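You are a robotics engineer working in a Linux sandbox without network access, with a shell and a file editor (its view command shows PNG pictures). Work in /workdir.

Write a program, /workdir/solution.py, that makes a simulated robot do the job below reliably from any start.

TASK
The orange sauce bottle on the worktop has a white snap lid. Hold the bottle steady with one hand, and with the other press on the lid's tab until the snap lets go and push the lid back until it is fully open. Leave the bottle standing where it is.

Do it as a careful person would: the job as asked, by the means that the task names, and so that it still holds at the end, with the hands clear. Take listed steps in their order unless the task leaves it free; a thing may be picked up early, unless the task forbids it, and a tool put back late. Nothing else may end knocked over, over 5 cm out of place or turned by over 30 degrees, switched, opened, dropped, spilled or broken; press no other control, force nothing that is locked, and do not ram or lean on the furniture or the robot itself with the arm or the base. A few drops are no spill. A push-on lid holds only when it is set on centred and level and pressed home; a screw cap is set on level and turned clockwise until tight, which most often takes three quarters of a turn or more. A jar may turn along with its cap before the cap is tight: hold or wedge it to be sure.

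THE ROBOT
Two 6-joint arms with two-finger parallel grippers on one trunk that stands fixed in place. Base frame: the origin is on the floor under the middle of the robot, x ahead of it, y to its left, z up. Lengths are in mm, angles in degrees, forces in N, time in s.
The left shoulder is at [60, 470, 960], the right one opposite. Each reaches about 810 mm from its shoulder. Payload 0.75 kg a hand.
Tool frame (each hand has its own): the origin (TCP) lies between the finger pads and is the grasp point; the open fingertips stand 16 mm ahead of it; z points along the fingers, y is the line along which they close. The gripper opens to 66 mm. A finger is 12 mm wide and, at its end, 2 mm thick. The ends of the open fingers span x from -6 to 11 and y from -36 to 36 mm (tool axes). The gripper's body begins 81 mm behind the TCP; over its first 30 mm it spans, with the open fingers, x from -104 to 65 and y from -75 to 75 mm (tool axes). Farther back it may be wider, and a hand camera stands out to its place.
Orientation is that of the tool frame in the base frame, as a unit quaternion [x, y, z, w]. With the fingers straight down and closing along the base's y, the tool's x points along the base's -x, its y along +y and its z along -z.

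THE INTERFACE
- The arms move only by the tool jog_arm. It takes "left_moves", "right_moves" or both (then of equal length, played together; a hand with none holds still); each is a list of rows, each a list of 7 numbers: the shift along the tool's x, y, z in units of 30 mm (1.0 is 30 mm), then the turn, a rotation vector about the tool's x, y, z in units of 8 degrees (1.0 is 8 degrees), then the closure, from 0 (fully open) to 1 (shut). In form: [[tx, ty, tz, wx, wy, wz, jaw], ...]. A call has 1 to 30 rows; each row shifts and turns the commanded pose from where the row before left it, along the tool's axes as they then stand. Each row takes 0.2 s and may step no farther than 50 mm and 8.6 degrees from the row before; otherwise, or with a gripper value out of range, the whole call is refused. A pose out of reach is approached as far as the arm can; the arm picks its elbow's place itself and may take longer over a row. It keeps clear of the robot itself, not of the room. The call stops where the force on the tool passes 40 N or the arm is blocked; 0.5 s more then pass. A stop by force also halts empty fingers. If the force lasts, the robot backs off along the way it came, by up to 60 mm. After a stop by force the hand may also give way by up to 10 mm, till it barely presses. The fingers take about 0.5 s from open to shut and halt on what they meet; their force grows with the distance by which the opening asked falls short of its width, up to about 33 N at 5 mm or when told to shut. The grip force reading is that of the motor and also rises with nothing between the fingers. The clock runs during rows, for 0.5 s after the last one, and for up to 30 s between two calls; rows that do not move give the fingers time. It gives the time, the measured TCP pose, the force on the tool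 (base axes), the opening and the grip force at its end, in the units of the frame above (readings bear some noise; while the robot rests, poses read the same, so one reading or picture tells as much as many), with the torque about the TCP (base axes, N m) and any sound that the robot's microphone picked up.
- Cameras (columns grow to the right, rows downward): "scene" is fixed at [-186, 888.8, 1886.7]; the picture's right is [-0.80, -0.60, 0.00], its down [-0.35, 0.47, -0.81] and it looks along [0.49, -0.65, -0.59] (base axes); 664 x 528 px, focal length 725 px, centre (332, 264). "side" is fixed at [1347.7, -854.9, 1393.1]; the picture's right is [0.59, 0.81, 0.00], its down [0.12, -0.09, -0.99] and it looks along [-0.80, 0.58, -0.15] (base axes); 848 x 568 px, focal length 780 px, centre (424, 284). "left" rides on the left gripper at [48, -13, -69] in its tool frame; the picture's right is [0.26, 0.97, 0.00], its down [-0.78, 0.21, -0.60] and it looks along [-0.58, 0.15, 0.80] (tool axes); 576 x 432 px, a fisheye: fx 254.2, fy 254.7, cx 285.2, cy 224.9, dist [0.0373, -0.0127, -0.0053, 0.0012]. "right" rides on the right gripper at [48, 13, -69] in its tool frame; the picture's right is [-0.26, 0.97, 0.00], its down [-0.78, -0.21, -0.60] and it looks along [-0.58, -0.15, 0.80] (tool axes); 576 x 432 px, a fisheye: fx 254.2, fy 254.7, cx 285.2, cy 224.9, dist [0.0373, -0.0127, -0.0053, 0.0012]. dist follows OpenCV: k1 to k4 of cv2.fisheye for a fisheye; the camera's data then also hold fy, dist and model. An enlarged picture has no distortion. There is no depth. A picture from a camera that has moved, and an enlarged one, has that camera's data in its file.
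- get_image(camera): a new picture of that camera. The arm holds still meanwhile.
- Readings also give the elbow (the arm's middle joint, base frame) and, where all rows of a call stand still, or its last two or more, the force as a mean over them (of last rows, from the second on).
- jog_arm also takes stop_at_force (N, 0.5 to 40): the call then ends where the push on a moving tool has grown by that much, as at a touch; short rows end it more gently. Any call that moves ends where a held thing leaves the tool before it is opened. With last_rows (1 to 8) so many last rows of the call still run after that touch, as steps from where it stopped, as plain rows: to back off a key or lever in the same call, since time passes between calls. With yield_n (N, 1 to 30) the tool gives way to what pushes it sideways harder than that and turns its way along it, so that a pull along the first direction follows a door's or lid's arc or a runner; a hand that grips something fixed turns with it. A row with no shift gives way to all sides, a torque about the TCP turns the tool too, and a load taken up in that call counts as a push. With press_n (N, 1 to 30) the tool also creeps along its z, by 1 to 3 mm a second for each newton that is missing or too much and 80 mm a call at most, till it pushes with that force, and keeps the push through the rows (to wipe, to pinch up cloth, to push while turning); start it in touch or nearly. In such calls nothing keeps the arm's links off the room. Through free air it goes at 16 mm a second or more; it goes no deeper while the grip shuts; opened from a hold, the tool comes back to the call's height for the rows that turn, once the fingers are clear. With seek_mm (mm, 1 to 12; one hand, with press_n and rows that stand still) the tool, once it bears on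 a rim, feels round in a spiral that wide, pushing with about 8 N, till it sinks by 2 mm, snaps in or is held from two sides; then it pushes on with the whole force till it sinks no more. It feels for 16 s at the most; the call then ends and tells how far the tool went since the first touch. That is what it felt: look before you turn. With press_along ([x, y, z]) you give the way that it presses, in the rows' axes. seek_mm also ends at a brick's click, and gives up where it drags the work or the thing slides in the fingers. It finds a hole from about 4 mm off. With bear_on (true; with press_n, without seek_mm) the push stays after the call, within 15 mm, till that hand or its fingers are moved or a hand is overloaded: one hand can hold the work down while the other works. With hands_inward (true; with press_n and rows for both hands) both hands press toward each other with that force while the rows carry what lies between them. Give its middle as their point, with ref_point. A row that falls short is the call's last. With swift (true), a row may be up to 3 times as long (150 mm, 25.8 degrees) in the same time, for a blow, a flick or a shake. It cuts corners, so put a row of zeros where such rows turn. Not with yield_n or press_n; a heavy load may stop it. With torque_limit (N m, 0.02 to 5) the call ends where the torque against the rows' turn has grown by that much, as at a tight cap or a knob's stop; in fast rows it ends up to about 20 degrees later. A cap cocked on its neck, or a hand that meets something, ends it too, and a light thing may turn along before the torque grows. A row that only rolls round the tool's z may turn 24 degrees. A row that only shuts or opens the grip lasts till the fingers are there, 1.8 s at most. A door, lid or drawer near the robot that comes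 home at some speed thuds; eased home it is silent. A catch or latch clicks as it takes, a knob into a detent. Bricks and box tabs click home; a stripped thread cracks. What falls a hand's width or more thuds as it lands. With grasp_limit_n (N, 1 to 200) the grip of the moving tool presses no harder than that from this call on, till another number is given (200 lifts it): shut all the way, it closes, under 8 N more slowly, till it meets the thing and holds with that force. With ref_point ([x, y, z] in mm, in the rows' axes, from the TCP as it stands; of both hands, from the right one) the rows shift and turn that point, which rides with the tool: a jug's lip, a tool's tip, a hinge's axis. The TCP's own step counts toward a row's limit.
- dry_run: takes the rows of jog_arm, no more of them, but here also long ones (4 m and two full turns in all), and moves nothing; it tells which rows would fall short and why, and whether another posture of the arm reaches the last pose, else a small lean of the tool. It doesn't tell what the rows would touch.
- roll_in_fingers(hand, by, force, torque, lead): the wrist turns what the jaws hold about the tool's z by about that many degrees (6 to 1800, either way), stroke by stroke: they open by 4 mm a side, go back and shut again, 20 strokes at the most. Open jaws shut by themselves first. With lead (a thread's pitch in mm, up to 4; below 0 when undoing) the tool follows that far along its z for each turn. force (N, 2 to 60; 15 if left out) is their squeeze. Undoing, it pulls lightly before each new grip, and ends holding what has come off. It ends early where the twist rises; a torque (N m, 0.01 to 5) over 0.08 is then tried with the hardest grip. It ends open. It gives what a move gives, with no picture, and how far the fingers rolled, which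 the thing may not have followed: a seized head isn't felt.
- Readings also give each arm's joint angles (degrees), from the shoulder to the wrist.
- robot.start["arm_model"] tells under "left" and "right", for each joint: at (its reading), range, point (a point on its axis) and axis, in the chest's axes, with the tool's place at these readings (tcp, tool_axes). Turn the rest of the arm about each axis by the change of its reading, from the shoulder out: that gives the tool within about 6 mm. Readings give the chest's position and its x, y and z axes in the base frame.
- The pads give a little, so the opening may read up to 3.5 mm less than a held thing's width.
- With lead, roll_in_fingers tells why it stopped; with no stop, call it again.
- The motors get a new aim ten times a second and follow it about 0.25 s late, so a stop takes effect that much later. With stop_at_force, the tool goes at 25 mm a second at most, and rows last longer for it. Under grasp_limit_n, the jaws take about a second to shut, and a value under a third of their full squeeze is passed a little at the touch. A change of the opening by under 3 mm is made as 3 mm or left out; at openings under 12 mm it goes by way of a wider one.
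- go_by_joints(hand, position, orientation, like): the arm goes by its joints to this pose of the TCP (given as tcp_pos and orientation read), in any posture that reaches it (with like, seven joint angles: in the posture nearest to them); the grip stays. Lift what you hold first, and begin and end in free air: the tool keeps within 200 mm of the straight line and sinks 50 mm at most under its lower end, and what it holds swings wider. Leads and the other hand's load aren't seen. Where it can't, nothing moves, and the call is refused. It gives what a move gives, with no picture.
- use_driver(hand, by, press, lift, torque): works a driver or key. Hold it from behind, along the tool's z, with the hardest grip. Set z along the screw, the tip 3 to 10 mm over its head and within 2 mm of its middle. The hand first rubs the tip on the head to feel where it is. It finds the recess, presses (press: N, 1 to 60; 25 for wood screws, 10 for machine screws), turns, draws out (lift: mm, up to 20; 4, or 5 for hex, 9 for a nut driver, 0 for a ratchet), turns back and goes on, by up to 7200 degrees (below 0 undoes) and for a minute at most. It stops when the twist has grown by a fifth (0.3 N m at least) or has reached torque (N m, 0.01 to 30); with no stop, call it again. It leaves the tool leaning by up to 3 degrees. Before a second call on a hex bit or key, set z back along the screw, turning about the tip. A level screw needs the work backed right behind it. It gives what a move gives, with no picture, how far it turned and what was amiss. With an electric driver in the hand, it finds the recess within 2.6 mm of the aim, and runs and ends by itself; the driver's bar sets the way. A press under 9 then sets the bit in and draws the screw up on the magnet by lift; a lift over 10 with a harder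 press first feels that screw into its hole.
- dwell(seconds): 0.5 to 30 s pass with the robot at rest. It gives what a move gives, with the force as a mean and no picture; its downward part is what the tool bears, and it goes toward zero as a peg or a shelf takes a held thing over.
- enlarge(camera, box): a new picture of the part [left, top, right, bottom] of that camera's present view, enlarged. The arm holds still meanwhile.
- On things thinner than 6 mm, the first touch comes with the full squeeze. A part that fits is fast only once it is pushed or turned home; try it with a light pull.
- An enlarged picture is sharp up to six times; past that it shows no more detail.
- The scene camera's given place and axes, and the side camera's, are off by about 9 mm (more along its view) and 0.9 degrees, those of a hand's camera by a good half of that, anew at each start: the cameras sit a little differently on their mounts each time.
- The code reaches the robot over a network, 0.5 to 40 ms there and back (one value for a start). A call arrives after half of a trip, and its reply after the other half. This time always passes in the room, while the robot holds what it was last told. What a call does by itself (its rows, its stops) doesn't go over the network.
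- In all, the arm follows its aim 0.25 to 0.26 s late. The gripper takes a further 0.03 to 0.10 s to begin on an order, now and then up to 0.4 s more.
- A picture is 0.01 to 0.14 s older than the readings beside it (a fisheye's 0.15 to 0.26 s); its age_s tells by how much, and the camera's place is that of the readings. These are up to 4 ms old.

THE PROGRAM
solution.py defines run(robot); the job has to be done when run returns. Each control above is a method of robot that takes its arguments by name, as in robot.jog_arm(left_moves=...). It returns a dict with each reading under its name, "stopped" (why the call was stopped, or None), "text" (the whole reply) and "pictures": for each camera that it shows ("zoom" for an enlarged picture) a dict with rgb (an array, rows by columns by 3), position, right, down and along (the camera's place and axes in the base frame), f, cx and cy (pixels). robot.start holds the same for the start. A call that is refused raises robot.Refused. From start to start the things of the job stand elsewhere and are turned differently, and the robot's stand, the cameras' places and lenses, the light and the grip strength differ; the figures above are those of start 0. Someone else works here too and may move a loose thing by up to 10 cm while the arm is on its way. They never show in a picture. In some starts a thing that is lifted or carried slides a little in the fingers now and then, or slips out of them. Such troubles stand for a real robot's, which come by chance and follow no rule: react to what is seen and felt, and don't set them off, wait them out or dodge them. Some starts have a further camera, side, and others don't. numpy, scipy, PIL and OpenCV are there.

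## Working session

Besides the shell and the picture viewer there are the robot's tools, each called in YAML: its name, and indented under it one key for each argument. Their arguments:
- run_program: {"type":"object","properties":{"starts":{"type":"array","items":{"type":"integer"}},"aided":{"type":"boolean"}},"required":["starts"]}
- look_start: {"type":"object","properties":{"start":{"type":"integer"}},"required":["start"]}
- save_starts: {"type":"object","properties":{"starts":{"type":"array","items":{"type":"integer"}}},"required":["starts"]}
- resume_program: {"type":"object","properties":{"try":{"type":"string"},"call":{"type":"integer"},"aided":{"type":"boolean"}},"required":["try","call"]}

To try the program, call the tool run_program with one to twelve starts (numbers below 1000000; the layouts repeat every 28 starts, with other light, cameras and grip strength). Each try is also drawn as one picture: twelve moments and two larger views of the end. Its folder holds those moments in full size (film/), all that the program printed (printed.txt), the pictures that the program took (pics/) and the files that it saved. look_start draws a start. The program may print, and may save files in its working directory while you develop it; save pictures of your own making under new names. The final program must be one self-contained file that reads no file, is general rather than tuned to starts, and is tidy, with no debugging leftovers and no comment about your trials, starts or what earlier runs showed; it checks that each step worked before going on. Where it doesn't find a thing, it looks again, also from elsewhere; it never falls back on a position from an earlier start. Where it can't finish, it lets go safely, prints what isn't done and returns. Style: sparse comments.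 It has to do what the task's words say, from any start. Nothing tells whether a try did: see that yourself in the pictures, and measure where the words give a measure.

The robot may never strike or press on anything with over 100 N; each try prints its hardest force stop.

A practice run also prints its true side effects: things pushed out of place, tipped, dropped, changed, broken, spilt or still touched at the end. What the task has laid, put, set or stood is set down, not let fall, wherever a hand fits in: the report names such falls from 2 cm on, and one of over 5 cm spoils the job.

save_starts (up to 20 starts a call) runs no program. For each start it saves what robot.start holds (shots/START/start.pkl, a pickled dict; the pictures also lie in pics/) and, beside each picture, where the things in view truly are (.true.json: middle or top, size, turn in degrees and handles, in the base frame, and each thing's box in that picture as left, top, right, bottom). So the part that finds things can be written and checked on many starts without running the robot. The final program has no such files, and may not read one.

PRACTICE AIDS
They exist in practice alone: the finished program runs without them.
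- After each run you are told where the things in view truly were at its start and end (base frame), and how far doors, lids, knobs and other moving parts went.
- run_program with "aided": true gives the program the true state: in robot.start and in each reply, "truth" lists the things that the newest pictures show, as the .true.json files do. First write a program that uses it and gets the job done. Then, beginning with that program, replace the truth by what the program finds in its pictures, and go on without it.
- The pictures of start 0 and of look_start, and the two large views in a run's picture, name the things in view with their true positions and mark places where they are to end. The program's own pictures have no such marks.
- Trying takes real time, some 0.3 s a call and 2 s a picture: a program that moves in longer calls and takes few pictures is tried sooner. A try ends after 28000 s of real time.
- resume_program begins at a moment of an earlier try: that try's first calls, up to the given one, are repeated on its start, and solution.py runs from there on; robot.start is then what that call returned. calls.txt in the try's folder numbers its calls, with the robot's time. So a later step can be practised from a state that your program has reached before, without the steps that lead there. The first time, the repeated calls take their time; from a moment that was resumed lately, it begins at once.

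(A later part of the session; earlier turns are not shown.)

run_program:
  starts: [40,41,42,43,44,45,46,47,48,49,50,51]
  aided: false

```text
start 40: the program ran to its end; ended at 97 s after 89 calls; force stops 0; side effects: none; picture: runs/020_start40/film.png
truly, at the start (base frame, mm): burger sauce bottle middle [510.0, -34.0, 1012.0], turned 117.0 degrees; burger sauce bottle flip lid middle [510.0, -34.0, 1114.0], turned to -0.0 degrees (shut 0.0, open 150.0)
truly, at the end (base frame, mm): burger sauce bottle middle [511.0, -33.0, 1012.0], turned 117.0 degrees; burger sauce bottle flip lid middle [476.0, -51.0, 1118.0], turned to 150.0 degrees (shut 0.0, open 150.0)
truly, parts that move: burger sauce bottle flip lid turns from 0 (shut) to 150 (open) degrees: -0 at the start, -0 to 150 on the way, 150 at the end
left psi 68 hold 33; 0 68 148 148 The bottle stands and its lid is fully open (seen at 148 degrees).

start 41: the program ran to its end; ended at 2 s after 21 calls; force stops 0; side effects: none; picture: runs/020_start41/film.png
truly, at the start (base frame, mm): burger sauce bottle middle [316.0, -184.0, 1012.0], turned -84.0 degrees; burger sauce bottle flip lid middle [316.0, -184.0, 1114.0], turned to -0.0 degrees (shut 0.0, open 150.0)
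truly, at the end (base frame, mm): burger sauce bottle middle [316.0, -184.0, 1012.0], turned -84.0 degrees; burger sauce bottle flip lid middle [316.0, -184.0, 1114.0], turned to -0.0 degrees (shut 0.0, open 150.0)
truly, parts that move: burger sauce bottle flip lid turns from 0 (shut) to 150 (open) degrees: -0 at the start, -0 to -0 on the way, -0 at the end
Attempt given up: the right arm finds no way to the bottle.
Attempt given up: the right arm finds no way to the bottle.
Attempt given up: the right arm finds no way to the bottle.
Attempt given up: the right arm finds no way to the bottle.
NOT DONE: the lid is not confirmed to be fully open.

start 42: the program ran to its end; ended at 94 s after 85 calls; force stops 0; side effects: none; picture: runs/020_start42/film.png
truly, at the start (base frame, mm): burger sauce bottle middle [567.0, 46.0, 1012.0], turned -11.0 degrees; burger sauce bottle flip lid middle [567.0, 46.0, 1114.0], turned to -0.0 degrees (shut 0.0, open 150.0)
truly, at the end (base frame, mm): burger sauce bottle middle [568.0, 46.0, 1012.0], turned -12.0 degrees; burger sauce bottle flip lid middle [576.0, 85.0, 1118.0], turned to 150.0 degrees (shut 0.0, open 150.0)
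truly, parts that move: burger sauce bottle flip lid turns from 0 (shut) to 150 (open) degrees: -0 at the start, -0 to 150 on the way, 150 at the end
right psi -18 hold 44; 0 52 150 152 The bottle stands and its lid is fully open (seen at 152 degrees).

start 43: the program ran to its end; ended at 91 s after 84 calls; force stops 0; side effects: none; picture: runs/020_start43/film.png
truly, at the start (base frame, mm): burger sauce bottle middle [383.0, -120.0, 1012.0], turned -137.0 degrees; burger sauce bottle flip lid middle [383.0, -120.0, 1114.0], turned to -0.0 degrees (shut 0.0, open 150.0)
truly, at the end (base frame, mm): burger sauce bottle middle [386.0, -118.0, 1012.0], turned -137.0 degrees; burger sauce bottle flip lid middle [413.0, -147.0, 1118.0], turned to 150.0 degrees (shut 0.0, open 150.0)
truly, parts that move: burger sauce bottle flip lid turns from 0 (shut) to 150 (open) degrees: -0 at the start, -0 to 150 on the way, 150 at the end; casserole drawer slides from 0 (shut) to 456 (open) mm: 0 at the start, 0 to 0 on the way, 0 at the end
left psi 2 hold -68; 4 54 148 148 The bottle stands and its lid is fully open (seen at 148 degrees).

start 44: the program ran to its end; ended at 99 s after 90 calls; force stops 0; side effects: none; picture: runs/020_start44/film.png
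truly, at the start (base frame, mm): burger sauce bottle middle [481.0, -23.0, 1012.0], turned 35.0 degrees; burger sauce bottle flip lid middle [481.0, -23.0, 1114.0], turned to -0.0 degrees (shut 0.0, open 150.0)
truly, at the end (base frame, mm): burger sauce bottle middle [482.0, -24.0, 1012.0], turned 35.0 degrees; burger sauce bottle flip lid middle [459.0, 8.0, 1118.0], turned to 150.0 degrees (shut 0.0, open 150.0)
truly, parts that move: burger sauce bottle flip lid turns from 0 (shut) to 150 (open) degrees: -0 at the start, -0 to 150 on the way, 150 at the end
right psi -33 hold 33; 0 54 150 148 The bottle stands and its lid is fully open (seen at 148 degrees).

start 45: the program ran to its end; ended at 363 s after 350 calls; force stops 1, the hardest at 41 N; side effects: none; picture: runs/020_start45/film.png
truly, at the start (base frame, mm): burger sauce bottle middle [599.0, 55.0, 1012.0], turned -78.0 degrees; burger sauce bottle flip lid middle [599.0, 55.0, 1114.0], turned to -0.0 degrees (shut 0.0, open 150.0)
truly, at the end (base frame, mm): burger sauce bottle middle [597.0, 55.0, 1012.0], turned -92.0 degrees; burger sauce bottle flip lid middle [636.0, 54.0, 1118.0], turned to 150.0 degrees (shut 0.0, open 150.0)
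truly, parts that move: burger sauce bottle flip lid turns from 0 (shut) to 150 (open) degrees: -0 at the start, -0 to 150 on the way, 150 at the end; pot drawer slides from 0 (shut) to 456 (open) mm: 0 at the start, 0 to 0 on the way, 0 at the end
left psi -64 hold -135; 0 70 98 0 0 0 0 Attempt given up: the lid does not open fully.
left psi -64 hold -133; 0 0 0 Attempt given up: the left hand was stopped: stopped in row 3 (left hand): the force on the tool passed its limit at 41 N (the readings are from after the stop) (hand on the other arm); the commanded pose is now the measured one.
left psi -54 hold -125; 152 150 The bottle stands and its lid is fully open (seen at 150 degrees).

start 46: the program ran to its end; ended at 92 s after 83 calls; force stops 0; side effects: none; picture: runs/020_start46/film.png
truly, at the start (base frame, mm): burger sauce bottle middle [413.0, 15.0, 1012.0], turned 58.0 degrees; burger sauce bottle flip lid middle [413.0, 15.0, 1114.0], turned to -0.0 degrees (shut 0.0, open 150.0)
truly, at the end (base frame, mm): burger sauce bottle middle [414.0, 14.0, 1012.0], turned 59.0 degrees; burger sauce bottle flip lid middle [380.0, 34.0, 1118.0], turned to 150.0 degrees (shut 0.0, open 150.0)
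truly, parts that move: burger sauce bottle flip lid turns from 0 (shut) to 150 (open) degrees: -0 at the start, -0 to 150 on the way, 150 at the end; casserole drawer slides from 0 (shut) to 456 (open) mm: 0 at the start, 0 to 0 on the way, 0 at the end
right psi -43 hold -36; 0 60 148 148 The bottle stands and its lid is fully open (seen at 148 degrees).

start 47: the program ran to its end; ended at 124 s after 115 calls; force stops 0; side effects: none; picture: runs/020_start47/film.png
truly, at the start (base frame, mm): burger sauce bottle middle [524.0, 63.0, 1012.0], turned -46.0 degrees; burger sauce bottle flip lid middle [524.0, 63.0, 1114.0], turned to -0.0 degrees (shut 0.0, open 150.0)
truly, at the end (base frame, mm): burger sauce bottle middle [526.0, 63.0, 1012.0], turned -48.0 degrees; burger sauce bottle flip lid middle [555.0, 89.0, 1118.0], turned to 150.0 degrees (shut 0.0, open 150.0)
truly, parts that move: burger sauce bottle flip lid turns from 0 (shut) to 150 (open) degrees: -0 at the start, -0 to 150 on the way, 150 at the end
right psi 21 hold 83; 2 0 50 148 148 The bottle stands and its lid is fully open (seen at 148 degrees).

start 48: the program ran to its end; ended at 98 s after 89 calls; force stops 0; side effects: none; picture: runs/020_start48/film.png
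truly, at the start (base frame, mm): burger sauce bottle middle [435.0, -23.0, 1012.0], turned 154.0 degrees; burger sauce bottle flip lid middle [435.0, -23.0, 1114.0], turned to -0.0 degrees (shut 0.0, open 150.0)
truly, at the end (base frame, mm): burger sauce bottle middle [434.0, -25.0, 1012.0], turned 157.0 degrees; burger sauce bottle flip lid middle [419.0, -61.0, 1118.0], turned to 150.0 degrees (shut 0.0, open 150.0)
truly, parts that move: burger sauce bottle flip lid turns from 0 (shut) to 150 (open) degrees: -0 at the start, -0 to 150 on the way, 150 at the end; casserole drawer slides from 0 (shut) to 456 (open) mm: 0 at the start, 0 to 0 on the way, 0 at the end
left psi 23 hold -32; 2 54 152 150 The bottle stands and its lid is fully open (seen at 150 degrees).

start 49: the program ran to its end; ended at 89 s after 80 calls; force stops 0; side effects: none; picture: runs/020_start49/film.png
truly, at the start (base frame, mm): burger sauce bottle middle [408.0, 34.0, 1012.0], turned -18.0 degrees; burger sauce bottle flip lid middle [408.0, 34.0, 1114.0], turned to -0.0 degrees (shut 0.0, open 150.0)
truly, at the end (base frame, mm): burger sauce bottle middle [411.0, 33.0, 1012.0], turned -19.0 degrees; burger sauce bottle flip lid middle [423.0, 71.0, 1118.0], turned to 150.0 degrees (shut 0.0, open 150.0)
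truly, parts that move: burger sauce bottle flip lid turns from 0 (shut) to 150 (open) degrees: -0 at the start, -0 to 150 on the way, 150 at the end; casserole drawer slides from 0 (shut) to 456 (open) mm: 0 at the start, 0 to 0 on the way, 0 at the end
right psi -1 hold 39; 0 54 150 148 The bottle stands and its lid is fully open (seen at 148 degrees).

start 50: the program ran to its end; ended at 95 s after 89 calls; force stops 0; side effects: none; picture: runs/020_start50/film.png
truly, at the start (base frame, mm): burger sauce bottle middle [453.0, 5.0, 1012.0], turned -13.0 degrees; burger sauce bottle flip lid middle [453.0, 5.0, 1114.0], turned to -0.0 degrees (shut 0.0, open 150.0)
truly, at the end (base frame, mm): burger sauce bottle middle [454.0, 4.0, 1012.0], turned -14.0 degrees; burger sauce bottle flip lid middle [463.0, 43.0, 1118.0], turned to 150.0 degrees (shut 0.0, open 150.0)
truly, parts that move: burger sauce bottle flip lid turns from 0 (shut) to 150 (open) degrees: -0 at the start, -0 to 150 on the way, 150 at the end
right psi -8 hold 44; 2 58 148 150 The bottle stands and its lid is fully open (seen at 150 degrees).

start 51: the program ran to its end; ended at 96 s after 87 calls; force stops 0; side effects: none; picture: runs/020_start51/film.png
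truly, at the start (base frame, mm): burger sauce bottle middle [510.0, 14.0, 1012.0], turned -150.0 degrees; burger sauce bottle flip lid middle [510.0, 14.0, 1114.0], turned to -0.0 degrees (shut 0.0, open 150.0)
truly, at the end (base frame, mm): burger sauce bottle middle [511.0, 14.0, 1012.0], turned -149.0 degrees; burger sauce bottle flip lid middle [532.0, -19.0, 1118.0], turned to 150.0 degrees (shut 0.0, open 150.0)
truly, parts that move: burger sauce bottle flip lid turns from 0 (shut) to 150 (open) degrees: -0 at the start, -0 to 150 on the way, 150 at the end
left psi -1 hold -61; 0 54 148 148 The bottle stands and its lid is fully open (seen at 148 degrees).
```

```bash
cd /workdir && cat runs/020_start41/trace.txt | cut -c1-400 | head -40; ls runs | grep -E "start13$|start17$"; grep -h "truly, at the start" runs/*start13/*.txt 2>/dev/null | head -3; ls runs/020_start41
```

```text
[  1   0.0] search q 0.47 1.00 lead 0.56 [ 311.9 -209.1 1115.9] yaw -173  LNone
[  1   0.0] == locate   LNone
[  1   0.0] REFUSED go_by_joints it found no way there; nothing moved
[  1   0.0] REFUSED go_by_joints it found no way there; nothing moved
[  1   0.0] REFUSED go_by_joints it found no way there; nothing moved
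[  1   0.0] REFUSED go_by_joints it found no way there; nothing moved
[  1   0.0] REFUSED go_by_joints it found no way there; nothing moved
[  1   0.0] TROUBLE in take_position the right arm finds no way to the bottle
[  1   0.0] TROUBLE in attempt the right arm finds no way to the bottle
[  1   0.0] == clear_away   LNone
[  1   0.0] REFUSED go_by_joints it found no way there; nothing moved
[  1   0.0] REFUSED go_by_joints it found no way there; nothing moved
[  1   0.0] REFUSED go_by_joints it found no way there; nothing moved
[  1   0.0] REFUSED go_by_joints it found no way there; nothing moved
[  1   0.0] REFUSED go_by_joints it found no way there; nothing moved
[  1   0.0] TROUBLE in take_position the right arm finds no way to the bottle
[  1   0.0] TROUBLE in attempt the right arm finds no way to the bottle
[  1   0.0] == clear_away   LNone
[  1   0.0] REFUSED go_by_joints it found no way there; nothing moved
[  1   0.0] REFUSED go_by_joints it found no way there; nothing moved
[  1   0.0] REFUSED go_by_joints it found no way there; nothing moved
[  1   0.0] REFUSED go_by_joints it found no way there; nothing moved
[  1   0.0] REFUSED go_by_joints it found no way there; nothing moved
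[  1   0.0] TROUBLE in take_position the right arm finds no way to the bottle
[  1   0.0] TROUBLE in attempt the right arm finds no way to the bottle
[  1   0.0] == clear_away   LNone
[  1   0.0] REFUSED go_by_joints it found no way there; nothing moved
[  1   0.0] REFUSED go_by_joints it found no way there; nothing moved
[  1   0.0] REFUSED go_by_joints it found no way there; nothing moved
[  1   0.0] REFUSED go_by_joints it found no way there; nothing moved
[  1   0.0] REFUSED go_by_joints it found no way there; nothing moved
[  1   0.0] TROUBLE in take_position the right arm finds no way to the bottle
[  1   0.0] TROUBLE in attempt the right arm finds no way to the bottle
[  1   0.0] == clear_away   LNone
[  1   0.0] == retire   LNone
005_start13
005_start17
011_start13
013_start13
013_start17
014_start13
014_start17
calls.txt
film
film.png
log.pkl
pics
printed.txt
solution.py
trace.txt
```

```bash
cd /workdir && cat runs/020_start45/trace.txt | cut -c1-220 | head -170
```

```text
[  1   0.0] search q 0.89 1.00 lead 0.72 [ 606.    49.2 1093.7] yaw -169  LNone
[  1   0.0] == locate   LNone
[  3   5.8]   jog l tip [ 36.8 -75.1 284. ] err [-1.  -0.9 -0.8] F [-0.1 -0.2  6.1] lag [ 0.1 -0.3 -0.1]  LNone
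[  5   5.8] search q 0.87 0.81 lead 0.59 [ 612.3   63.6 1121.5] yaw -168  LNone
[  7  11.2]   jog r tip [ 53.7  63.5 284.4] err [-0.6  0.4 -0.4] F [1.6 1.5 6.4] lag [ 0.  -0.3 -0.1]  LNone
[  9  11.2] search q 0.78 0.93 lead 0.68 [ 580.2   71.8 1098.3] yaw -165  LNone
[  9  11.2] == take_position left psi -64 hold -135 mounts [0.7 2.2 1.1]1.00 [ 1.5  2.6 -1.3]0.88  LNone
[ 10  14.3]   jog r tip [ 50.8  48.2 226.1] err [-0.1 -3.2  3.1] F [ 1.4 -0.7  5.5] lag [ 0.1 -0.3 -0.1]  LNone
[ 11  14.3]  track q 0.88 0.98 moved [-1.7 -0.4  4.7] turn [ 0.9 -0.4 -0.1]
[ 12  16.1]   jog r tip [ 36.   35.9 170.4] err [-0.8 -1.2 -1.5] F [-11.8 -10.4   2.5] lag [ 0.1 -0.3 -0.8]  LNone
[ 13  16.1]  track q 0.90 1.00 moved [-0.6  0.8  1.5] turn [ 0.3 -0.2 -0.2]
[ 14  17.8]   jog r tip [ 16.3  14.  174.6] err [ 0.4 -1.8  2.5] F [-15.3 -13.6   0.4] lag [ 0.1 -0.3 -0.8]  LNone
[ 15  17.8]  track q 0.89 1.00 moved [-1.5  0.9 -0.7] turn [-0.1 -0.1  0.2]
[ 16  19.3]   jog r tip [  2.4   2.  171.1] err [-0.7 -1.   0.9] F [-14.7 -15.9   1.2] lag [ 0.1 -0.3 -0.8]  LNone
[ 17  20.7]   jog r tip [ -8.6  -9.9 167.6] err [ 0.4 -0.9 -0.4] F [-14.5 -14.7   2.3] lag [ 0.1 -0.3 -0.8]  LNone
[ 18  20.7]  track q 0.80 0.85 moved [-1.   1.7 -1.6] turn [-0.  -0.2 -0.2]
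[ 19  22.4]   grip r tip [ -8.9 -10.9 170. ] F [-12.9 -14.5   4.6] gap 49.1  LNone
[ 20  24.5]   bear_down r tip [ -6.6  -9.9 172.4] F [ 9.5  8.7 16.3] gap 48.8  LNone
[ 21  24.5]  track q 0.73 0.83 moved [ 2.3 -0.2  1.3] turn [ 0.1 -0.4 -0.2]
[ 21  24.5] == take_hold gap 48.8 [  3.4   3.3 161. ]  LNone
[ 22  24.5]  track q 0.80 0.81 moved [ 2.5 -2.3  2. ] turn [-0.3 -0.9  1.5]
[ 23  26.4]   jog l tip [ 26.9 -55.2 231.6] err [1.5 0.7 5.4] F [ 2.2 -2.6  6.4] lag [-0.1 -0.3  0.1]  LNone
[ 23  26.4]   grip l tip [ 26.9 -55.2 231.6] F [ 2.2 -2.6  6.4] gap 66.0  LNone
[ 24  26.4]  track q 0.80 0.64 moved [-1.7 -0.7  0.9] turn [-0.1 -0.3  0.5]
[ 25  26.4]  lid 0.0 peak 0.19 margin 0.20
[ 25  26.4] == inspect seen 0.0  LNone
[ 26  28.5]   grip l tip [ 28.5 -54.5 228.9] F [ 0.7 -0.9  4.6] gap 0.0  LNone
[ 27  30.4]   jog l tip [ 40.7   1.2 191.1] err [-1.2 -0.6  1.5] F [-13.7   9.3   0.5] lag [ 0.1 -0.3 -0.8]  LNone
[ 28  30.4]  track q 0.65 0.72 moved [-7.4 -1.5 -0.2] turn [ 0.2  0.1 -0.7]
[ 29  31.9]   jog l tip [ 30.    3.2 189.9] err [2.  1.4 0.2] F [-14.7   7.8  -0.9] lag [-0.1 -0.3 -0.8]  LNone
[ 30  31.9]  track q 0.30 0.76 moved [ 1.2  1.2 -0.2] turn [ 0.3 -0.2 -0.3]
[ 31  33.2]   jog l tip [ 22.1   2.3 190.4] err [1.  0.5 0.7] F [-15.1   9.3   0. ] lag [-0.2 -0.3 -0.8]  LNone
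[ 32  33.2]  track q 0.20 0.78 moved [0.2 0.1 0.4] turn [ 0.   0.1 -0.3]
[ 33  34.5]   jog l tip [ 21.8   2.7 190.1] err [ 1.4  0.9 -6. ] F [-0.9  0.3 -8.3] lag [-0.3 -2.5 -1.1]  LNone
[ 34  34.5]  track q 0.20 0.75 moved [ 0.1 -0.1 -0.1] turn [-0.3 -0.1 -0.3]
[ 35  35.8]   jog l tip [ 21.7   4.2 193.4] err [ 1.4  1.8 -3.1] F [ 0.6  1.1 -8.5] lag [-0.3 -2.6 -1.1]  LNone
[ 36  35.8]  track q 0.20 0.64 moved [-0.   0.5  0.2] turn [ 0.1  0.1 -0.4]
[ 37  37.1]   jog l tip [ 21.8   4.2 195. ] err [ 1.7  1.2 -4.4] F [-4.   1.4 -6.3] lag [-0.3 -2.7 -1.1]  LNone
[ 38  37.1]  track q 0.15 0.61 moved [ 0.2  0.6 -0.6] turn [-0.   0.2 -0.3]
[ 39  38.4]   jog l tip [ 21.4   4.5 195.3] err [ 1.3  1.4 -6.2] F [ -3.4   2.2 -14.1] lag [-0.3 -2.9 -1.1]  LNone
[ 40  38.4]  track q 0.15 0.66 moved [-0.2  0.8  0. ] turn [-0.   0.2 -0.3]
[ 41  39.7]   jog l tip [ 21.4   4.5 195.8] err [ 1.4  1.4 -5.8] F [ -5.2   2.4 -16.2] lag [-0.3 -3.  -1.1]  LNone
[ 42  39.7]  track q 0.15 0.66 moved [0.  0.8 0.5] turn [-0.   0.4 -0.4]
[ 43  41.0]   jog l tip [ 21.3   0.7 219.9] err [ 1.3 -2.1 17.6] F [ 0.  -0.5 -8.1] lag [-0.3 -2.2 -0.8]  LNone
[ 44  42.1]   jog l tip [ 27.1   1.2 220.9] err [0.8 0.5 1. ] F [18.4 -9.6 -1.2] lag [ 0.1 -2.2 -0.1]  LNone
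[ 45  43.3]   jog l tip [ 23.2   0.8 211.4] err [ 0.7 -1.1  2.8] F [-16.1   7.4  -2.4] lag [-0.1 -0.3 -0.8]  LNone
[ 46  44.5]   jog l tip [ 21.7   1.5 209.6] err [-0.7 -0.3  0.9] F [-13.8   9.5  -0.3] lag [ 0.1 -0.3 -0.7]  LNone
[ 47  45.8]   jog l tip [ 15.5   4.8 214.5] err [ 0.3  0.8 -2.7] F [-1.8  2.2 -7.3] lag [-0.2 -2.1 -0.8]  LNone
[ 48  47.0]   jog l tip [  8.9   4.  225. ] err [ 0.5 -0.1  1.8] F [-16.8   8.8  -2. ] lag [-0.1 -0.3 -0.8]  LNone
[ 49  48.1]   jog l tip [  1.6   4.2 226.5] err [ 0.7  0.1 -0.3] F [-17.5   9.2  -2.1] lag [-0.2 -0.3 -0.8]  LNone
[ 49  48.1] == lift_tab   LNone
[ 50  49.5]   jog l tip [ 14.2   4.7 227.7] err [-2.3  0.5 -4.6] F [ 19.8 -10.2  -0.4] lag [ 0.1 -2.2 -0.1]  LNone
[ 51  51.4]   jog l tip [ 24.7 -56.1 228.3] err [-0.6 -0.2  2.2] F [18.2 -8.9  0.8] lag [-0.1 -2.2 -0.1]  LNone
[ 52  53.2]   grip l tip [ 25.  -56.5 228.5] F [17.  -8.6  0.9] gap 66.0  LNone
[ 53  53.2]  track q 0.80 0.84 moved [ 6.2 -1.8 -0.2] turn [-0.1 -0.3  2.3]
[ 54  53.2]  lid 70.0 peak 0.34 margin 0.21
[ 54  53.2] == inspect seen 70.0  LNone
[ 55  55.3]   grip l tip [ 17.1 -55.7 228.5] F [11.  -6.1 -1.1] gap 0.0  LNone
[ 56  57.2]   jog l tip [ 22.2   5.1 229.8] err [1.7 1.1 3.5] F [-14.8  11.1  -2.2] lag [ 0.1 -0.3 -0.8]  LNone
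[ 57  58.6]   jog l tip [  1.8   3.3 225.1] err [-0.6 -0.7 -1.1] F [-16.1   8.4  -1.4] lag [-0.1 -0.3 -0.8]  LNone
[ 58  59.7]   jog l tip [ -5.9   3.7 227.6] err [ 0.1 -0.3 -0.6] F [-16.8   8.9  -1.6] lag [-0.1 -0.3 -0.8]  LNone
[ 59  60.9]   jog l tip [-13.9   3.7 231.6] err [-0.4 -0.3  0.4] F [-16.5   7.4  -2.2] lag [-0.1 -0.3 -0.8]  LNone
[ 60  62.0]   jog l tip [-21.4   4.3 231.8] err [ 0.2  0.2 -0.1] F [-18.1   8.2  -1.9] lag [-0.1 -0.3 -0.8]  LNone
[ 61  63.2]   jog l tip [-29.9   4.7 231.3] err [0.  0.7 0.1] F [-18.6   8.7  -1.9] lag [-0.1 -0.3 -0.8]  LNone
[ 62  64.3]   jog l tip [-38.7   3.1 227.8] err [-0.2 -1.  -0.8] F [-17.8   8.4  -0.5] lag [-0.1 -0.3 -0.8]  LNone
[ 63  65.5]   jog l tip [-46.5   4.3 224.2] err [-0.2  0.3  0.7] F [-19.7   7.9  -2.5] lag [-0.2 -0.3 -0.8]  LNone
[ 64  66.8]   jog l tip [-47.4   4.9 222.3] err [0.  0.6 3.1] F [ 1.6 -1.7  6.8] lag [-0.3 -0.3  0.3]  LNone
[ 65  67.9]   jog l tip [-47.5   4.6 222.8] err [ 0.9 -0.3  5.3] F [ 3.3 -3.1  9.4] lag [-0.3 -0.   0.3]  LNone
[ 65  67.9] == fold_lid   LNone
[ 66  69.3]   jog l tip [-33.1   6.9 217.9] err [ -0.7   2.2 -10.6] F [ 21.  -10.1  -1.2] lag [ 0.1 -2.2 -0.1]  LNone
[ 67  71.4]   jog l tip [ 25.9 -57.8 230.2] err [ 0.6 -1.9  4.1] F [17.1 -6.8  0.1] lag [-0.1 -2.2 -0.1]  LNone
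[ 68  73.2]   grip l tip [ 26.1 -57.9 230.4] F [10.3 -4.6 -3.1] gap 65.7  LNone
[ 69  73.2]  track q 0.81 0.84 moved [-0.7  0.2 -0.3] turn [-0.1  0.   0.8]
[ 70  73.2]  lid 146.0 peak 0.54 margin 0.27
[ 70  73.2] == inspect seen 98.0  LNone
[ 71  75.2]   grip l tip [ 25.8 -58.8 231.9] F [11.5 -6.4 -0.7] gap 0.0  LNone
[ 72  77.2]   jog l tip [  7.9   4.6 230.4] err [ 1.5  0.6 -0.4] F [-15.3  11.4  -1.8] lag [ 0.1 -0.3 -0.8]  LNone
[ 73  78.6]   jog l tip [-11.3   3.8 230.7] err [ 0.5 -0.2  0.1] F [-17.5   9.4  -1.6] lag [-0.1 -0.3 -0.8]  LNone
[ 74  79.7]   jog l tip [-19.2   3.5 231.1] err [-0.9 -0.6 -0.8] F [-17.4   8.1  -1.7] lag [-0.1 -0.3 -0.8]  LNone
[ 75  80.9]   jog l tip [-24.1   5.6 231.7] err [1.2 1.6 0.2] F [-17.1  10.1  -2.3] lag [-0.3 -0.3 -0.8]  LNone
[ 76  82.0]   jog l tip [-34.2   3.8 229.3] err [-1.6 -0.2 -1.3] F [-17.4   8.   -0.9] lag [-0.1 -0.3 -0.8]  LNone
[ 77  83.2]   jog l tip [-39.3   4.1 229.7] err [0.5 0.1 1.7] F [-18.2   8.5  -2.8] lag [-0.2 -0.3 -0.8]  LNone
[ 78  84.3]   jog l tip [-46.4   3.3 222.7] err [-0.1 -0.8 -0.6] F [-18.4   7.8  -0.5] lag [-0.1 -0.3 -0.8]  LNone
[ 79  85.5]   jog l tip [-46.7   3.5 222. ] err [0.6 0.2 4.2] F [ 0.6 -2.1  6.2] lag [-0.1 -0.2  0.3]  LNone
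[ 80  86.6]   jog l tip [-46.7   3.2 222.5] err [ 1.  -0.2  5.3] F [ 5.5 -3.4  9.2] lag [-0.2  0.1  0.3]  LNone
[ 80  86.6] == fold_lid   LNone
[ 81  88.0]   jog l tip [-32.3   5.5 217.9] err [ -0.6   2.2 -10.3] F [21.9 -8.6 -1.7] lag [ 0.1 -2.2 -0.1]  LNone
[ 82  90.1]   jog l tip [ 25.2 -57.2 230.7] err [-0.1 -1.3  4.7] F [ 16.7 -10.3   0.5] lag [-0.1 -2.2 -0.1]  LNone
[ 83  91.9]   grip l tip [ 25.1 -58.1 230.4] F [15.4 -8.4  0.5] gap 66.0  LNone
[ 84  91.9]  track q 0.80 0.86 moved [-0.3  0.3  0. ] turn [-0.   0.1  0.1]
[ 85  91.9]  lid 150.0 peak 0.51 margin 0.25
[ 85  91.9] == inspect seen 0.0  LNone
[ 86  94.0]   grip l tip [ 25.1 -59.1 231.3] F [15.8 -9.3  0.1] gap 0.0  LNone
[ 87  96.1]   jog l tip [ 43.9   1.6 190.6] err [ 1.9 -0.3  1.1] F [-11.4   8.8   1.3] lag [ 0.1 -0.3 -0.8]  LNone
[ 88  96.1]  track q 0.29 0.39 moved [-8.6  0.7 -1.3] turn [-0.7  0.8 -0.5]
[ 89  97.4]   jog l tip [ 30.6   3.4 190.7] err [2.5 1.5 1.1] F [-14.9   7.5   0.2] lag [-0.1 -0.3 -0.8]  LNone
[ 90  98.6]   jog l tip [ 28.4   2.4 190.8] err [0.3 0.7 1.1] F [-12.8   7.4   1.5] lag [-0.2 -0.4 -0.7]  LNone
[ 91  98.6]  track q 0.00 0.43 moved [-7.8  1.6 -2. ] turn [-0.2  1.5 -0.5]
[ 92  99.9]   jog l tip [ 22.2   2.4 190.4] err [1.1 0.6 0.8] F [-16.   10.5  -0.1] lag [-0.3 -0.3 -0.8]  LNone
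[ 93  99.9]  track q 0.00 0.29 moved [-1.1 -0.2 -0.4] turn [-0.6  0.9 -0.1]
[ 94 101.2]   jog l tip [ 20.1   1.9 191.1] err [-0.3  0.  -5.5] F [-0.6  1.8 -8.2] lag [-0.3 -2.5 -1.1]  LNone
[ 95 101.2]  track q 0.00 0.36 moved [-3.4 -3.1  2.1] turn [ 0.   0.3 -0.1]
[ 96 102.4]   jog l tip [ 18.9   2.1 194.7] err [ 0.5  0.5 -2.7] F [ -0.7   0.9 -10.1] lag [-0.3 -2.5 -1.1]  LNone
[ 97 102.4]  track q 0.15 0.35 moved [ 1.4 -8.2  6.5] turn [-0.1 -0.8 -0.1]
[ 98 103.7]   jog l tip [ 19.    2.3 200.5] err [ 1.3  0.6 -0.5] F [-0.6  0.2 -9.3] lag [-0.3 -2.5 -1.1]  LNone
[ 99 104.9]   jog l tip [ 19.7   2.4 206.5] err [0.6 0.  0. ] F [ 1.2  0.  -9.9] lag [-0.3 -2.4 -0.8]  LNone
[100 106.0]   jog l tip [ 16.    4.7 218.1] err [0.8 0.6 0.9] F [ 0.6  0.8 -8. ] lag [-0.3 -2.2 -0.8]  LNone
[101 107.2]   jog l tip [  8.9   2.5 226.8] err [ 0.6 -1.5  3.6] F [-16.1  10.1  -2.4] lag [-0.1  0.1 -0.8]  LNone
[102 108.3]   jog l tip [  0.1   4.  226.8] err [-0.7 -0.   0. ] F [-15.8   8.6  -1.4] lag [-0.1 -0.3 -0.8]  LNone
[102 108.3] == lift_tab   LNone
[103 109.7]   jog l tip [ 15.1   5.6 228.9] err [-0.1  1.5 -3.8] F [19.  -9.8 -0.4] lag [ 0.1 -2.2 -0.1]  LNone
[104 111.6]   jog l tip [ 25.9 -57.3 228. ] err [ 0.6 -1.4  2.1] F [16.8 -9.5  0.6] lag [-0.1 -2.2 -0.1]  LNone
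[105 113.4]   grip l tip [ 25.9 -57.6 228.3] F [13.1 -7.1 -0.6] gap 65.8  LNone
[106 113.4]  track q 0.81 0.84 moved [ 0.1  0.2 -0.2] turn [ 0. -0.  0.]
[107 113.4]  lid 150.0 peak 0.53 margin 0.23
[107 113.4] == inspect seen 0.0  LNone
[108 115.5]   grip l tip [ 26.2 -58.  228.3] F [11.1 -6.5 -2.9] gap 0.0  LNone
[109 117.4]   jog l tip [ 40.8   2.6 191.1] err [-1.2  0.8  1.5] F [-12.8   9.8   1.1] lag [ 0.1 -0.3 -0.8]  LNone
[110 117.4]  track q 0.24 0.40 moved [-11.1   4.2  -4.2] turn [-0.6  1.8 -0.7]
[111 118.7]   jog l tip [ 30.9   2.6 190.8] err [2.8 0.7 1.2] F [-14.8   7.5  -0.1] lag [-0.1 -0.3 -0.8]  LNone
[112 119.8]   jog l tip [ 29.    2.6 191.1] err [1.  0.8 1.4] F [-14.4  10.2  -0.4] lag [-0.3 -0.4 -0.8]  LNone
[113 119.8]  track q 0.00 0.47 moved [-9.1  2.2 -2.4] turn [-0.8  1.1 -0.2]
[114 121.1]   jog l tip [ 22.9   2.5 190.9] err [2.  0.8 1.3] F [-17.7   9.    1.2] lag [-0.3 -0.1 -0.8]  LNone
[115 122.3]   jog l tip [ 22.9   2.7 190.9] err [1.8 0.8 1.3] F [-16.9   8.5   1.9] lag [-0.3 -0.  -0.8]  LNone
[116 123.4]   jog l tip [ 21.2   2.1 190.4] err [0.1 0.2 0.8] F [-16.9   9.4  -0.1] lag [-0.1 -0.  -0.6]  LNone
[117 123.4]  track q 0.00 0.34 moved [-2.8 -2.   1.1] turn [ 0.4  0.7 -0.2]
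[118 124.7]   jog l tip [ 17.9   1.  191.8] err [-1.7 -0.2 -4.8] F [ 0.3  1.  -8.7] lag [-0.1 -2.6 -1. ]  LNone
[119 124.7]  track q 0.20 0.34 moved [-2.6 -4.6  3.3] turn [ 0.2 -0.8  0. ]
[120 126.0]   jog l tip [ 17.7   0.7 197.5] err [ 1.4  0.2 -0.8] F [-0.2  0.3 -8.8] lag [-0.3 -2.2 -1.1]  LNone
[121 127.1]   jog l tip [ 17.6   0.3 203.3] err [-0.1 -0.3 -0.3] F [-0.9 -0.4 -9.4] lag [-0.3 -2.2 -1.1]  LNone
[122 128.3]   jog l tip [ 17.5   0.4 210.1] err [-0.1  0.   0.9] F [-0.4 -0.8 -8.4] lag [-0.2 -2.2 -0.8]  LNone
[123 129.4]   jog l tip [ 15.9   4.8 218.1] err [0.7 0.7 0.9] F [ 1.1  1.6 -7.9] lag [-0.  -2.2 -0.8]  LNone
[124 130.6]   jog l tip [ 10.5   3.8 226.4] err [ 2.1 -0.3  3.2] F [-15.7   8.8  -1.9] lag [-0.1  0.1 -0.8]  LNone
[125 131.8]   jog l tip [  0.2   4.2 226.8] err [-0.7  0.2  0. ] F [-16.7   8.3  -1.3] lag [-0.1 -0.3 -0.8]  LNone
[125 131.8] == lift_tab   LNone
[126 133.1]   jog l tip [ 13.8   5.4 228.8] err [-1.4  1.2 -4. ] F [ 17.6 -10.9  -0.4] lag [ 0.1 -2.2 -0.1]  LNone
[127 135.1]   jog l tip [ 25.8 -56.2 229.1] err [ 0.5 -0.4  3.1] F [15.1 -9.8 -0.9] lag [-0.1 -2.2 -0.1]  LNone
[128 136.8]   grip l tip [ 26.2 -56.9 229.9] F [13.2 -7.8 -0.6] gap 66.0  LNone
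[129 136.8]  track q 0.78 0.86 moved [ 0.2  0.1 -0.3] turn [ 0.1  0.1 -0. ]
[130 136.8]  lid 150.0 peak 0.53 margin 0.27
[130 136.8] == inspect seen 0.0  LNone
[131 138.9]   grip l tip [ 26.1 -57.4 230.8] F [13.7 -8.4  1.2] gap 0.0  LNone
[132 140.8]   jog l tip [ 41.5   1.8 190. ] err [-0.6 -0.   0.4] F [-13.5  11.4   1.3] lag [ 0.1 -0.3 -0.8]  LNone
[133 140.8]  track q 0.27 0.40 moved [-11.8   4.9  -4.1] turn [-0.4  2.1 -0.8]
[134 142.1]   jog l tip [ 32.8   4.1 191.4] err [4.7 2.3 1.7] F [-16.6   8.8   0. ] lag [-0.1 -0.3 -0.8]  LNone
[135 143.3]   jog l tip [ 29.3   3.  191. ] err [1.1 1.1 1.3] F [-15.5   6.8   2. ] lag [-0.2 -0.4 -0.8]  LNone
[136 143.3]  track q 0.25 0.48 moved [-6.6 -2.4  0.8] turn [ 0.2 -0.3 -0.1]
[137 144.6]   jog l tip [ 30.2   2.4 189.6] err [ 2.2  0.6 -0.1] F [-15.9   7.1   2.6] lag [-0.3 -0.2 -1.1]  LNone
[138 144.6]  track q 0.30 0.42 moved [-0.6  0.2 -0.2] turn [0.4 0.2 0.1]
[139 145.9]   jog l tip [ 23.3   2.5 189.1] err [ 2.2  0.6 -0.4] F [-18.8   8.8   0.5] lag [-0.1 -0.3 -0.8]  LNone
[140 147.0]   jog l tip [ 22.7   2.6 189.4] err [ 1.6  0.8 -0.2] F [-19.6   9.1   1.7] lag [-0.2 -0.4 -0.9]  LNone
[141 148.2]   jog l tip [ 22.6   2.8 189.4] err [ 1.5  1.  -0.2] F [-18.8   8.8  -1.1] lag [-0.3 -0.6 -0.9]  LNone
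[142 149.3]   jog l tip [ 22.2   3.1 189.5] err [ 1.2  1.3 -0.1] F [-11.8   5.   -1.3] lag [-0.3 -1.  -0.9]  LNone
[143 149.3]  track q 0.20 0.47 moved [0.6 2.3 0.3] turn [-0.3 -0.4  0. ]
[144 150.6]   jog l tip [ 22.2   4.2 189.8] err [ 1.6  1.3 -5.9] F [-9.4  2.3 -8.3] lag [-0.3 -2.3 -1.1]  LNone
[145 150.6]  track q 0.25 0.46 moved [1.1 2.5 1. ] turn [-1.7 -0.8 -0. ]
[146 151.9]   jog l tip [ 21.2   2.6 191.6] err [ 1.5  1.4 -3.3] F [-5.2 -0.2 -9.3] lag [-0.3 -2.6 -1.1]  LNone
[147 151.9]  track q 0.20 0.37 moved [ 4.2 -3.9  3.7] turn [ 0.2 -0.6 -0.3]
[148 153.2]   jog l tip [ 21.1   3.6 193.6] err [ 1.2  1.4 -4. ] F [ -8.6   1.4 -11.6] lag [-0.3 -2.8 -1.1]  LNone
[149 153.2]  track q 0.15 0.29 moved [-0.9  3.2  4.2] turn [-0.7  0.7  0. ]
[150 154.5]   jog l tip [ 21.3   2.7 205.3] err [ 1.7 -0.2  5.4] F [-6.9  0.9 -8.1] lag [-0.3 -2.2 -0.8]  LNone
[151 155.6]   jog l tip [  4.8  -2.9 214.9] err [-10.1  -6.7  -2.3] F [-0.3  0.7 -9.2] lag [-0.1 -2.5 -0.8]  LNone
[152 156.8]   jog l tip [ 15.6   4.9 217.2] err [0.4 0.8 0. ] F [ 9.  -5.8 -4.8] lag [ 0.1 -2.5 -0.5]  LNone
[153 157.9]   jog l tip [  8.8   3.  225. ] err [ 0.4 -1.   1.9] F [-16.3   9.7  -2.7] lag [-0.1 -0.1 -0.8]  LNone
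[154 159.1]   jog l tip [  0.8   3.9 226.8] err [-0.  -0.2  0.1] F [-16.9   9.9  -2. ] lag [-0.1 -0.3 -0.8]  LNone
[154 159.1] == lift_tab   LNone
[155 160.4]   jog l tip [ 15.5   5.2 227.7] err [-0.5  1.2 -5. ] F [ 17.8 -10.7  -0.4] lag [ 0.1 -2.2 -0.1]  LNone
[156 162.4]   jog l tip [ 25.  -56.  227.7] err [-0.2 -0.1  1.6] F [17.  -9.7  0.3] lag [-0.1 -2.2 -0.1]  LNone
[157 164.2]   grip l tip [ 25.1 -56.8 227.9] F [15.5 -8.9  0.3] gap 66.0  LNone
[158 164.2]  track q 0.77 0.72 moved [ 5.2 -2.5 -1.6] turn [ 0.7  0.8 -0. ]
```

View /workdir/runs/020_start41/film.png

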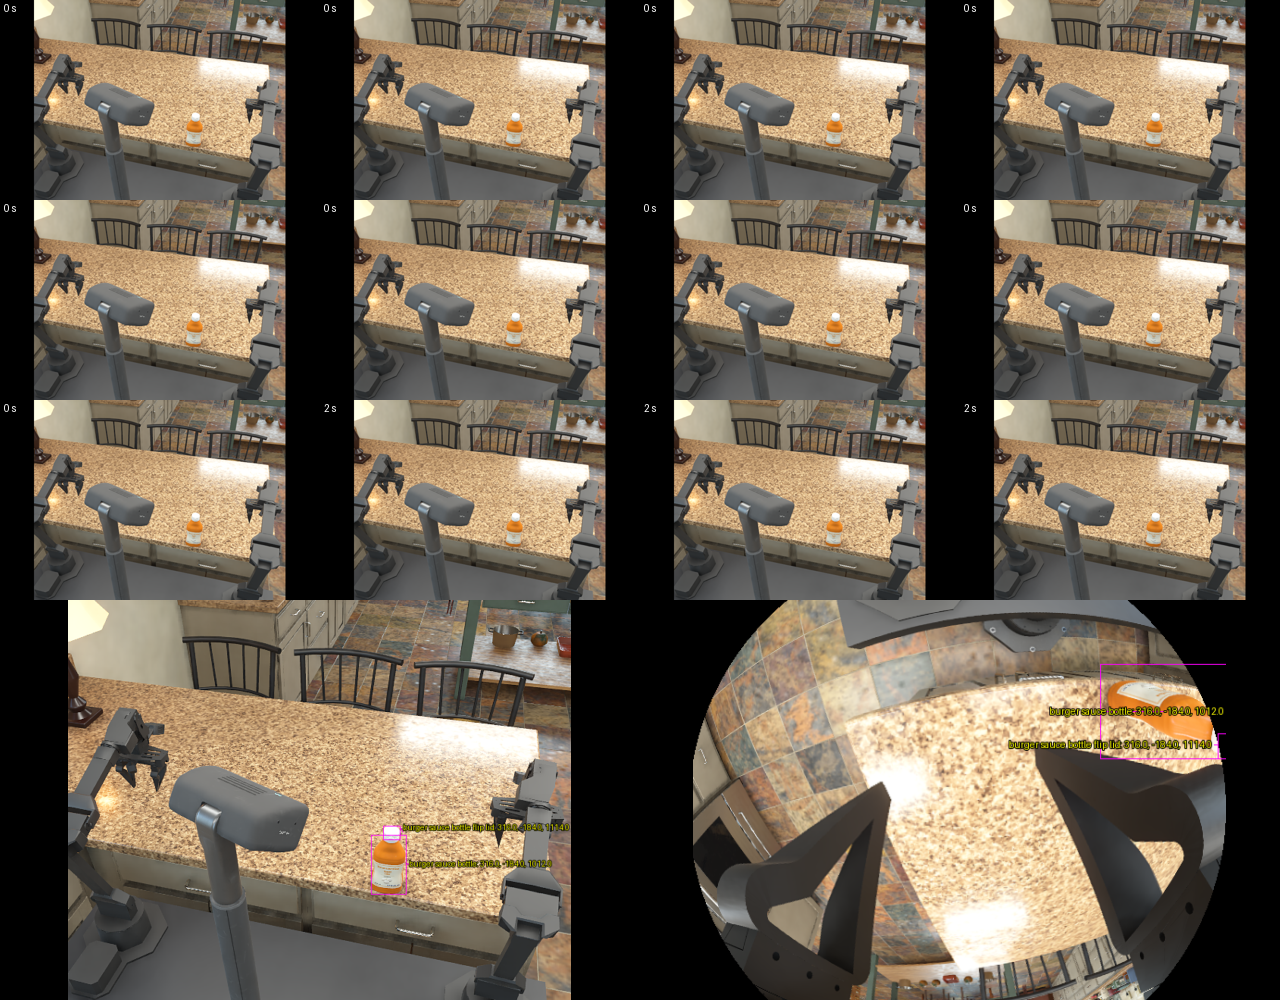

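```bash
cd /workdir && ls shots | sort -n | tr '\n' ' '; python3 - <<'E'
import json,glob,os
rows=[]
for d in sorted(glob.glob('shots/*'),key=lambda s:int(s.split('/')[1])):
    s=int(d.split('/')[1])
    for f in glob.glob(d+'/pics/*true.json'):
        t=json.load(open(f))
        t=t if isinstance(t,list) else t.get('things',t)
        b=[x for x in t if x['name']=='burger sauce bottle']
        if b: rows.append((s%28,s,[round(v) for v in b[0]['centre']],b[0]['yaw'])); break
for r in sorted(rows): print(r)
E
cat runs/020_start41/calls.txt | cut -c1-300 | head -8; ls dev
```

```text
0 1 2 3 4 5 6 7 8 9 10 11 12 13 14 15 16 17 18 19 20 21 22 23 24 25 26 27 28 29 30 31 32 33 34 35 36 37 38 39 (0, 0, [538, 18, 1012], -105.0)
(0, 28, [538, 18, 1012], -105.0)
(1, 1, [529, -64, 1012], -163.0)
(1, 29, [529, -64, 1012], -163.0)
(2, 2, [494, -146, 1012], 100.0)
(2, 30, [494, -146, 1012], 100.0)
(3, 3, [402, 21, 1012], -48.0)
(3, 31, [402, 21, 1012], -48.0)
(4, 4, [531, -18, 1012], 175.0)
(4, 32, [531, -18, 1012], 175.0)
(5, 5, [523, -21, 1012], -95.0)
(5, 33, [523, -21, 1012], -95.0)
(6, 6, [478, -100, 1012], 18.0)
(6, 34, [478, -100, 1012], 18.0)
(7, 7, [428, -19, 1012], 9.0)
(7, 35, [428, -19, 1012], 9.0)
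(8, 8, [496, -48, 1012], 124.0)
(8, 36, [496, -48, 1012], 124.0)
(9, 9, [388, -132, 1012], -102.0)
(9, 37, [388, -132, 1012], -102.0)
(10, 10, [487, -56, 1012], 53.0)
(10, 38, [487, -56, 1012], 53.0)
(11, 11, [519, -113, 1012], 171.0)
(11, 39, [519, -113, 1012], 171.0)
(12, 12, [510, -34, 1012], 117.0)
(13, 13, [316, -184, 1012], -84.0)
(14, 14, [567, 46, 1012], -11.0)
(15, 15, [383, -120, 1012], -137.0)
(16, 16, [481, -23, 1012], 35.0)
(17, 17, [599, 55, 1012], -78.0)
(18, 18, [413, 15, 1012], 58.0)
(19, 19, [524, 63, 1012], -46.0)
(20, 20, [435, -23, 1012], 154.0)
(21, 21, [408, 34, 1012], -18.0)
(22, 22, [453, 5, 1012], -13.0)
(23, 23, [510, 14, 1012], -150.0)
(24, 24, [570, 84, 1012], -150.0)
(25, 25, [464, -86, 1012], -147.0)
(26, 26, [344, -51, 1012], 90.0)
(27, 27, [421, -137, 1012], -171.0)
1 0.5 s get_image
a.png
b.png
base.py
build.sh
dbg.py
e1.py
e2.py
e3.py
e4.py
e5.py
e6.py
e7.py
faults.py
finger.py
mont.py
plot.py
scenes0.png
scenes1.png
shape.pkl
shape.py
t1.py
t10.py
t11.py
t12.py
t2.py
t3.py
t4.py
t5.py
t6.py
t7.py
t8.py
t9.py
tab.py
trace.py
unwrap.py
viz.py
```

```bash
cd /workdir && head -12 runs/014_start13/trace.txt | cut -c1-250; head -6 runs/013_start13/trace.txt | cut -c1-250; cat runs/020_start41/calls.txt; python3 - <<'E'
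import pickle,sys,numpy as np
sys.path.insert(0,'/tmp')
import sol as S
np.set_printoptions(precision=1,suppress=True,linewidth=200)
L=pickle.load(open('runs/020_start41/log.pkl','rb'))
st=L[0]['reply']
print({k:v for k,v in st.items() if k!='arm_model'})
print(st['arm_model']['right'])
E
```

```text
[  1   0.0] search q 0.67 1.00 lead 0.57 [ 329.4 -164.6 1089. ] yaw -174 B[316, -184, 1012] y-84 t0 L-0.0
[  1   0.0] == locate  B[316, -184, 1012] y-84 t0 L-0.0
[  3   5.3]   jog r tip [ 76.6  33.  290.2] err [-0.9  2.3  5.3] F [1.3 0.3 6. ] gap 66.0 B[316, -184, 1012] y-84 t0 L-0.0
[  5   5.3] search q 0.77 0.94 lead 0.54 [ 298.1 -161.  1117.2] yaw -171 B[316, -184, 1012] y-84 t0 L-0.0
[  7  10.5]   jog l tip [ -1.3 -82.  291.3] err [-0.7  1.3  6.4] F [ 1.7 -2.   6.7] gap 66.0 B[316, -184, 1012] y-84 t0 L-0.0
[  9  10.5] search q 0.70 0.82 lead 0.61 [ 310.4 -183.9 1101. ] yaw -172 B[316, -184, 1012] y-84 t0 L-0.0
[  9  10.5] == take_position right psi 19 hold 88 mounts [ 4.7 -0.4  0.6]0.95 [-1.4 -0.5  0.7]0.97 B[316, -184, 1012] y-84 t0 L-0.0
[ 10  13.5]   jog l tip [ -1.5 -70.9 222.5] err [ 0.4  1.4 -0.6] F [1.6 0.  4.1] gap 66.0 B[316, -184, 1012] y-84 t0 L-0.0
[ 11  13.5]  track q 0.64 0.84 moved [-0.1 -0.6 -0.6] turn [-0.1 -0.   0.4]
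[ 12  15.2]   jog l tip [ -0.9 -51.7 172.3] err [0.6 0.5 0.3] F [ 2.2 -3.3  5.6] gap 66.0 B[316, -184, 1012] y-84 t0 L-0.0
[ 13  15.2]  track q 0.66 1.00 moved [ 0.1  0.  -0.6] turn [-0.   0.1 -0.1]
[ 14  16.5]   jog l tip [  0.  -24.6 164.6] err [ 0.6 -2.4 -7.2] F [-8.  17.5 -0.8] gap 66.0 B[316, -184, 1012] y-84 t0 L-0.0
[  1   0.0] search q 0.67 1.00 lead 0.57 [ 329.4 -164.6 1089. ] yaw -174 B[316, -184, 1012] y-84 t0 L-0.0
[  1   0.0] == locate  B[316, -184, 1012] y-84 t0 L-0.0
[  3   5.1]   jog r tip [ 76.9  33.4 290.8] err [-0.7  2.8  5.7] F [0.6 0.3 6. ] gap 66.0 B[316, -184, 1012] y-84 t0 L-0.0
[  5   5.1] search q 0.77 0.93 lead 0.59 [ 297.9 -161.  1117. ] yaw -171 B[316, -184, 1012] y-84 t0 L-0.0
[  7  10.0]   jog l tip [ -0.7 -82.8 292.3] err [-0.   0.6  7.3] F [ 1.7 -2.   6.7] gap 66.0 B[316, -184, 1012] y-84 t0 L-0.0
[  9  10.0] search q 0.65 0.83 lead 0.57 [ 310.2 -183.7 1101.2] yaw -173 B[316, -184, 1012] y-84 t0 L-0.0
1 0.5 s get_image
{'stopped': None, 'time_s': 0.0, 'left_tcp_pos': [300.7, 470.1, 1158.0], 'left_orientation': [-0.001, 1.0, 0.001, -0.003], 'left_wrist_force': [0.9, -1.3, -0.4], 'left_ft_torque': [-0.01, -0.04, -0.02], 'left_finger_gap': 66.0, 'left_finger_force': 0.0, 'left_joint angles': [0.0, -19.2, 0.0, 90.8, -0.1, 108.9, 0.1], 'left_elbow': [17.0, 470.0, 1263.0], 'right_tcp_pos': [300.7, -470.2, 1158.0], 'right_orientation': [0.001, 1.0, -0.001, -0.003], 'right_wrist_force': [0.1, -0.1, 0.1], 'right_ft_torque': [-0.02, 0.0, -0.02], 'right_finger_gap': 66.0, 'right_finger_force': 0.0, 'right_joint angles': [0.1, -19.2, 0.0, 90.7, -0.1, 108.9, 0.1], 'right_elbow': [18.0, -469.9, 1263.1], 'chest position': [0.1, 0.2, 960.0], 'chest axes': [[1.0, 0.0, 0.0], [0.0, 1.0, 0.0], [0.0, 0.0, 1.0]]}
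{'at': [0.06, -19.17, 0.0, 90.71, -0.13, 108.95, 0.1], 'range': [[-175.0, 175.0], [-104.0, 70.0], [0.0, 0.0], [2.0, 178.0], [-175.0, 175.0], [-105.0, 126.0], [-175.0, 175.0]], 'point': [[60.0, -470.0, -48.1], [60.0, -470.0, 0.0], [60.0, -470.0, 0.0], [17.7, -470.0, 302.9], [207.4, -469.8, 366.3], [302.3, -469.8, 397.9], [301.4, -470.0, 293.2]], 'axis': [[0.0, 0.0, 1.0], [-0.001, 1.0, 0.0], [0.0, 0.0, 0.0], [-0.001, 1.0, 0.0], [0.9485, 0.001, 0.3167], [-0.0003, 1.0, -0.0022], [-0.0084, -0.0022, -1.0]], 'slides': [False, False, False, False, False, False, False], 'tcp': [300.7, -470.2, 198.2], 'tool_axes': [[-1.0, 0.0023, 0.0076], [0.0023, 1.0, -0.0022], [-0.0076, -0.0022, -1.0]]}
```

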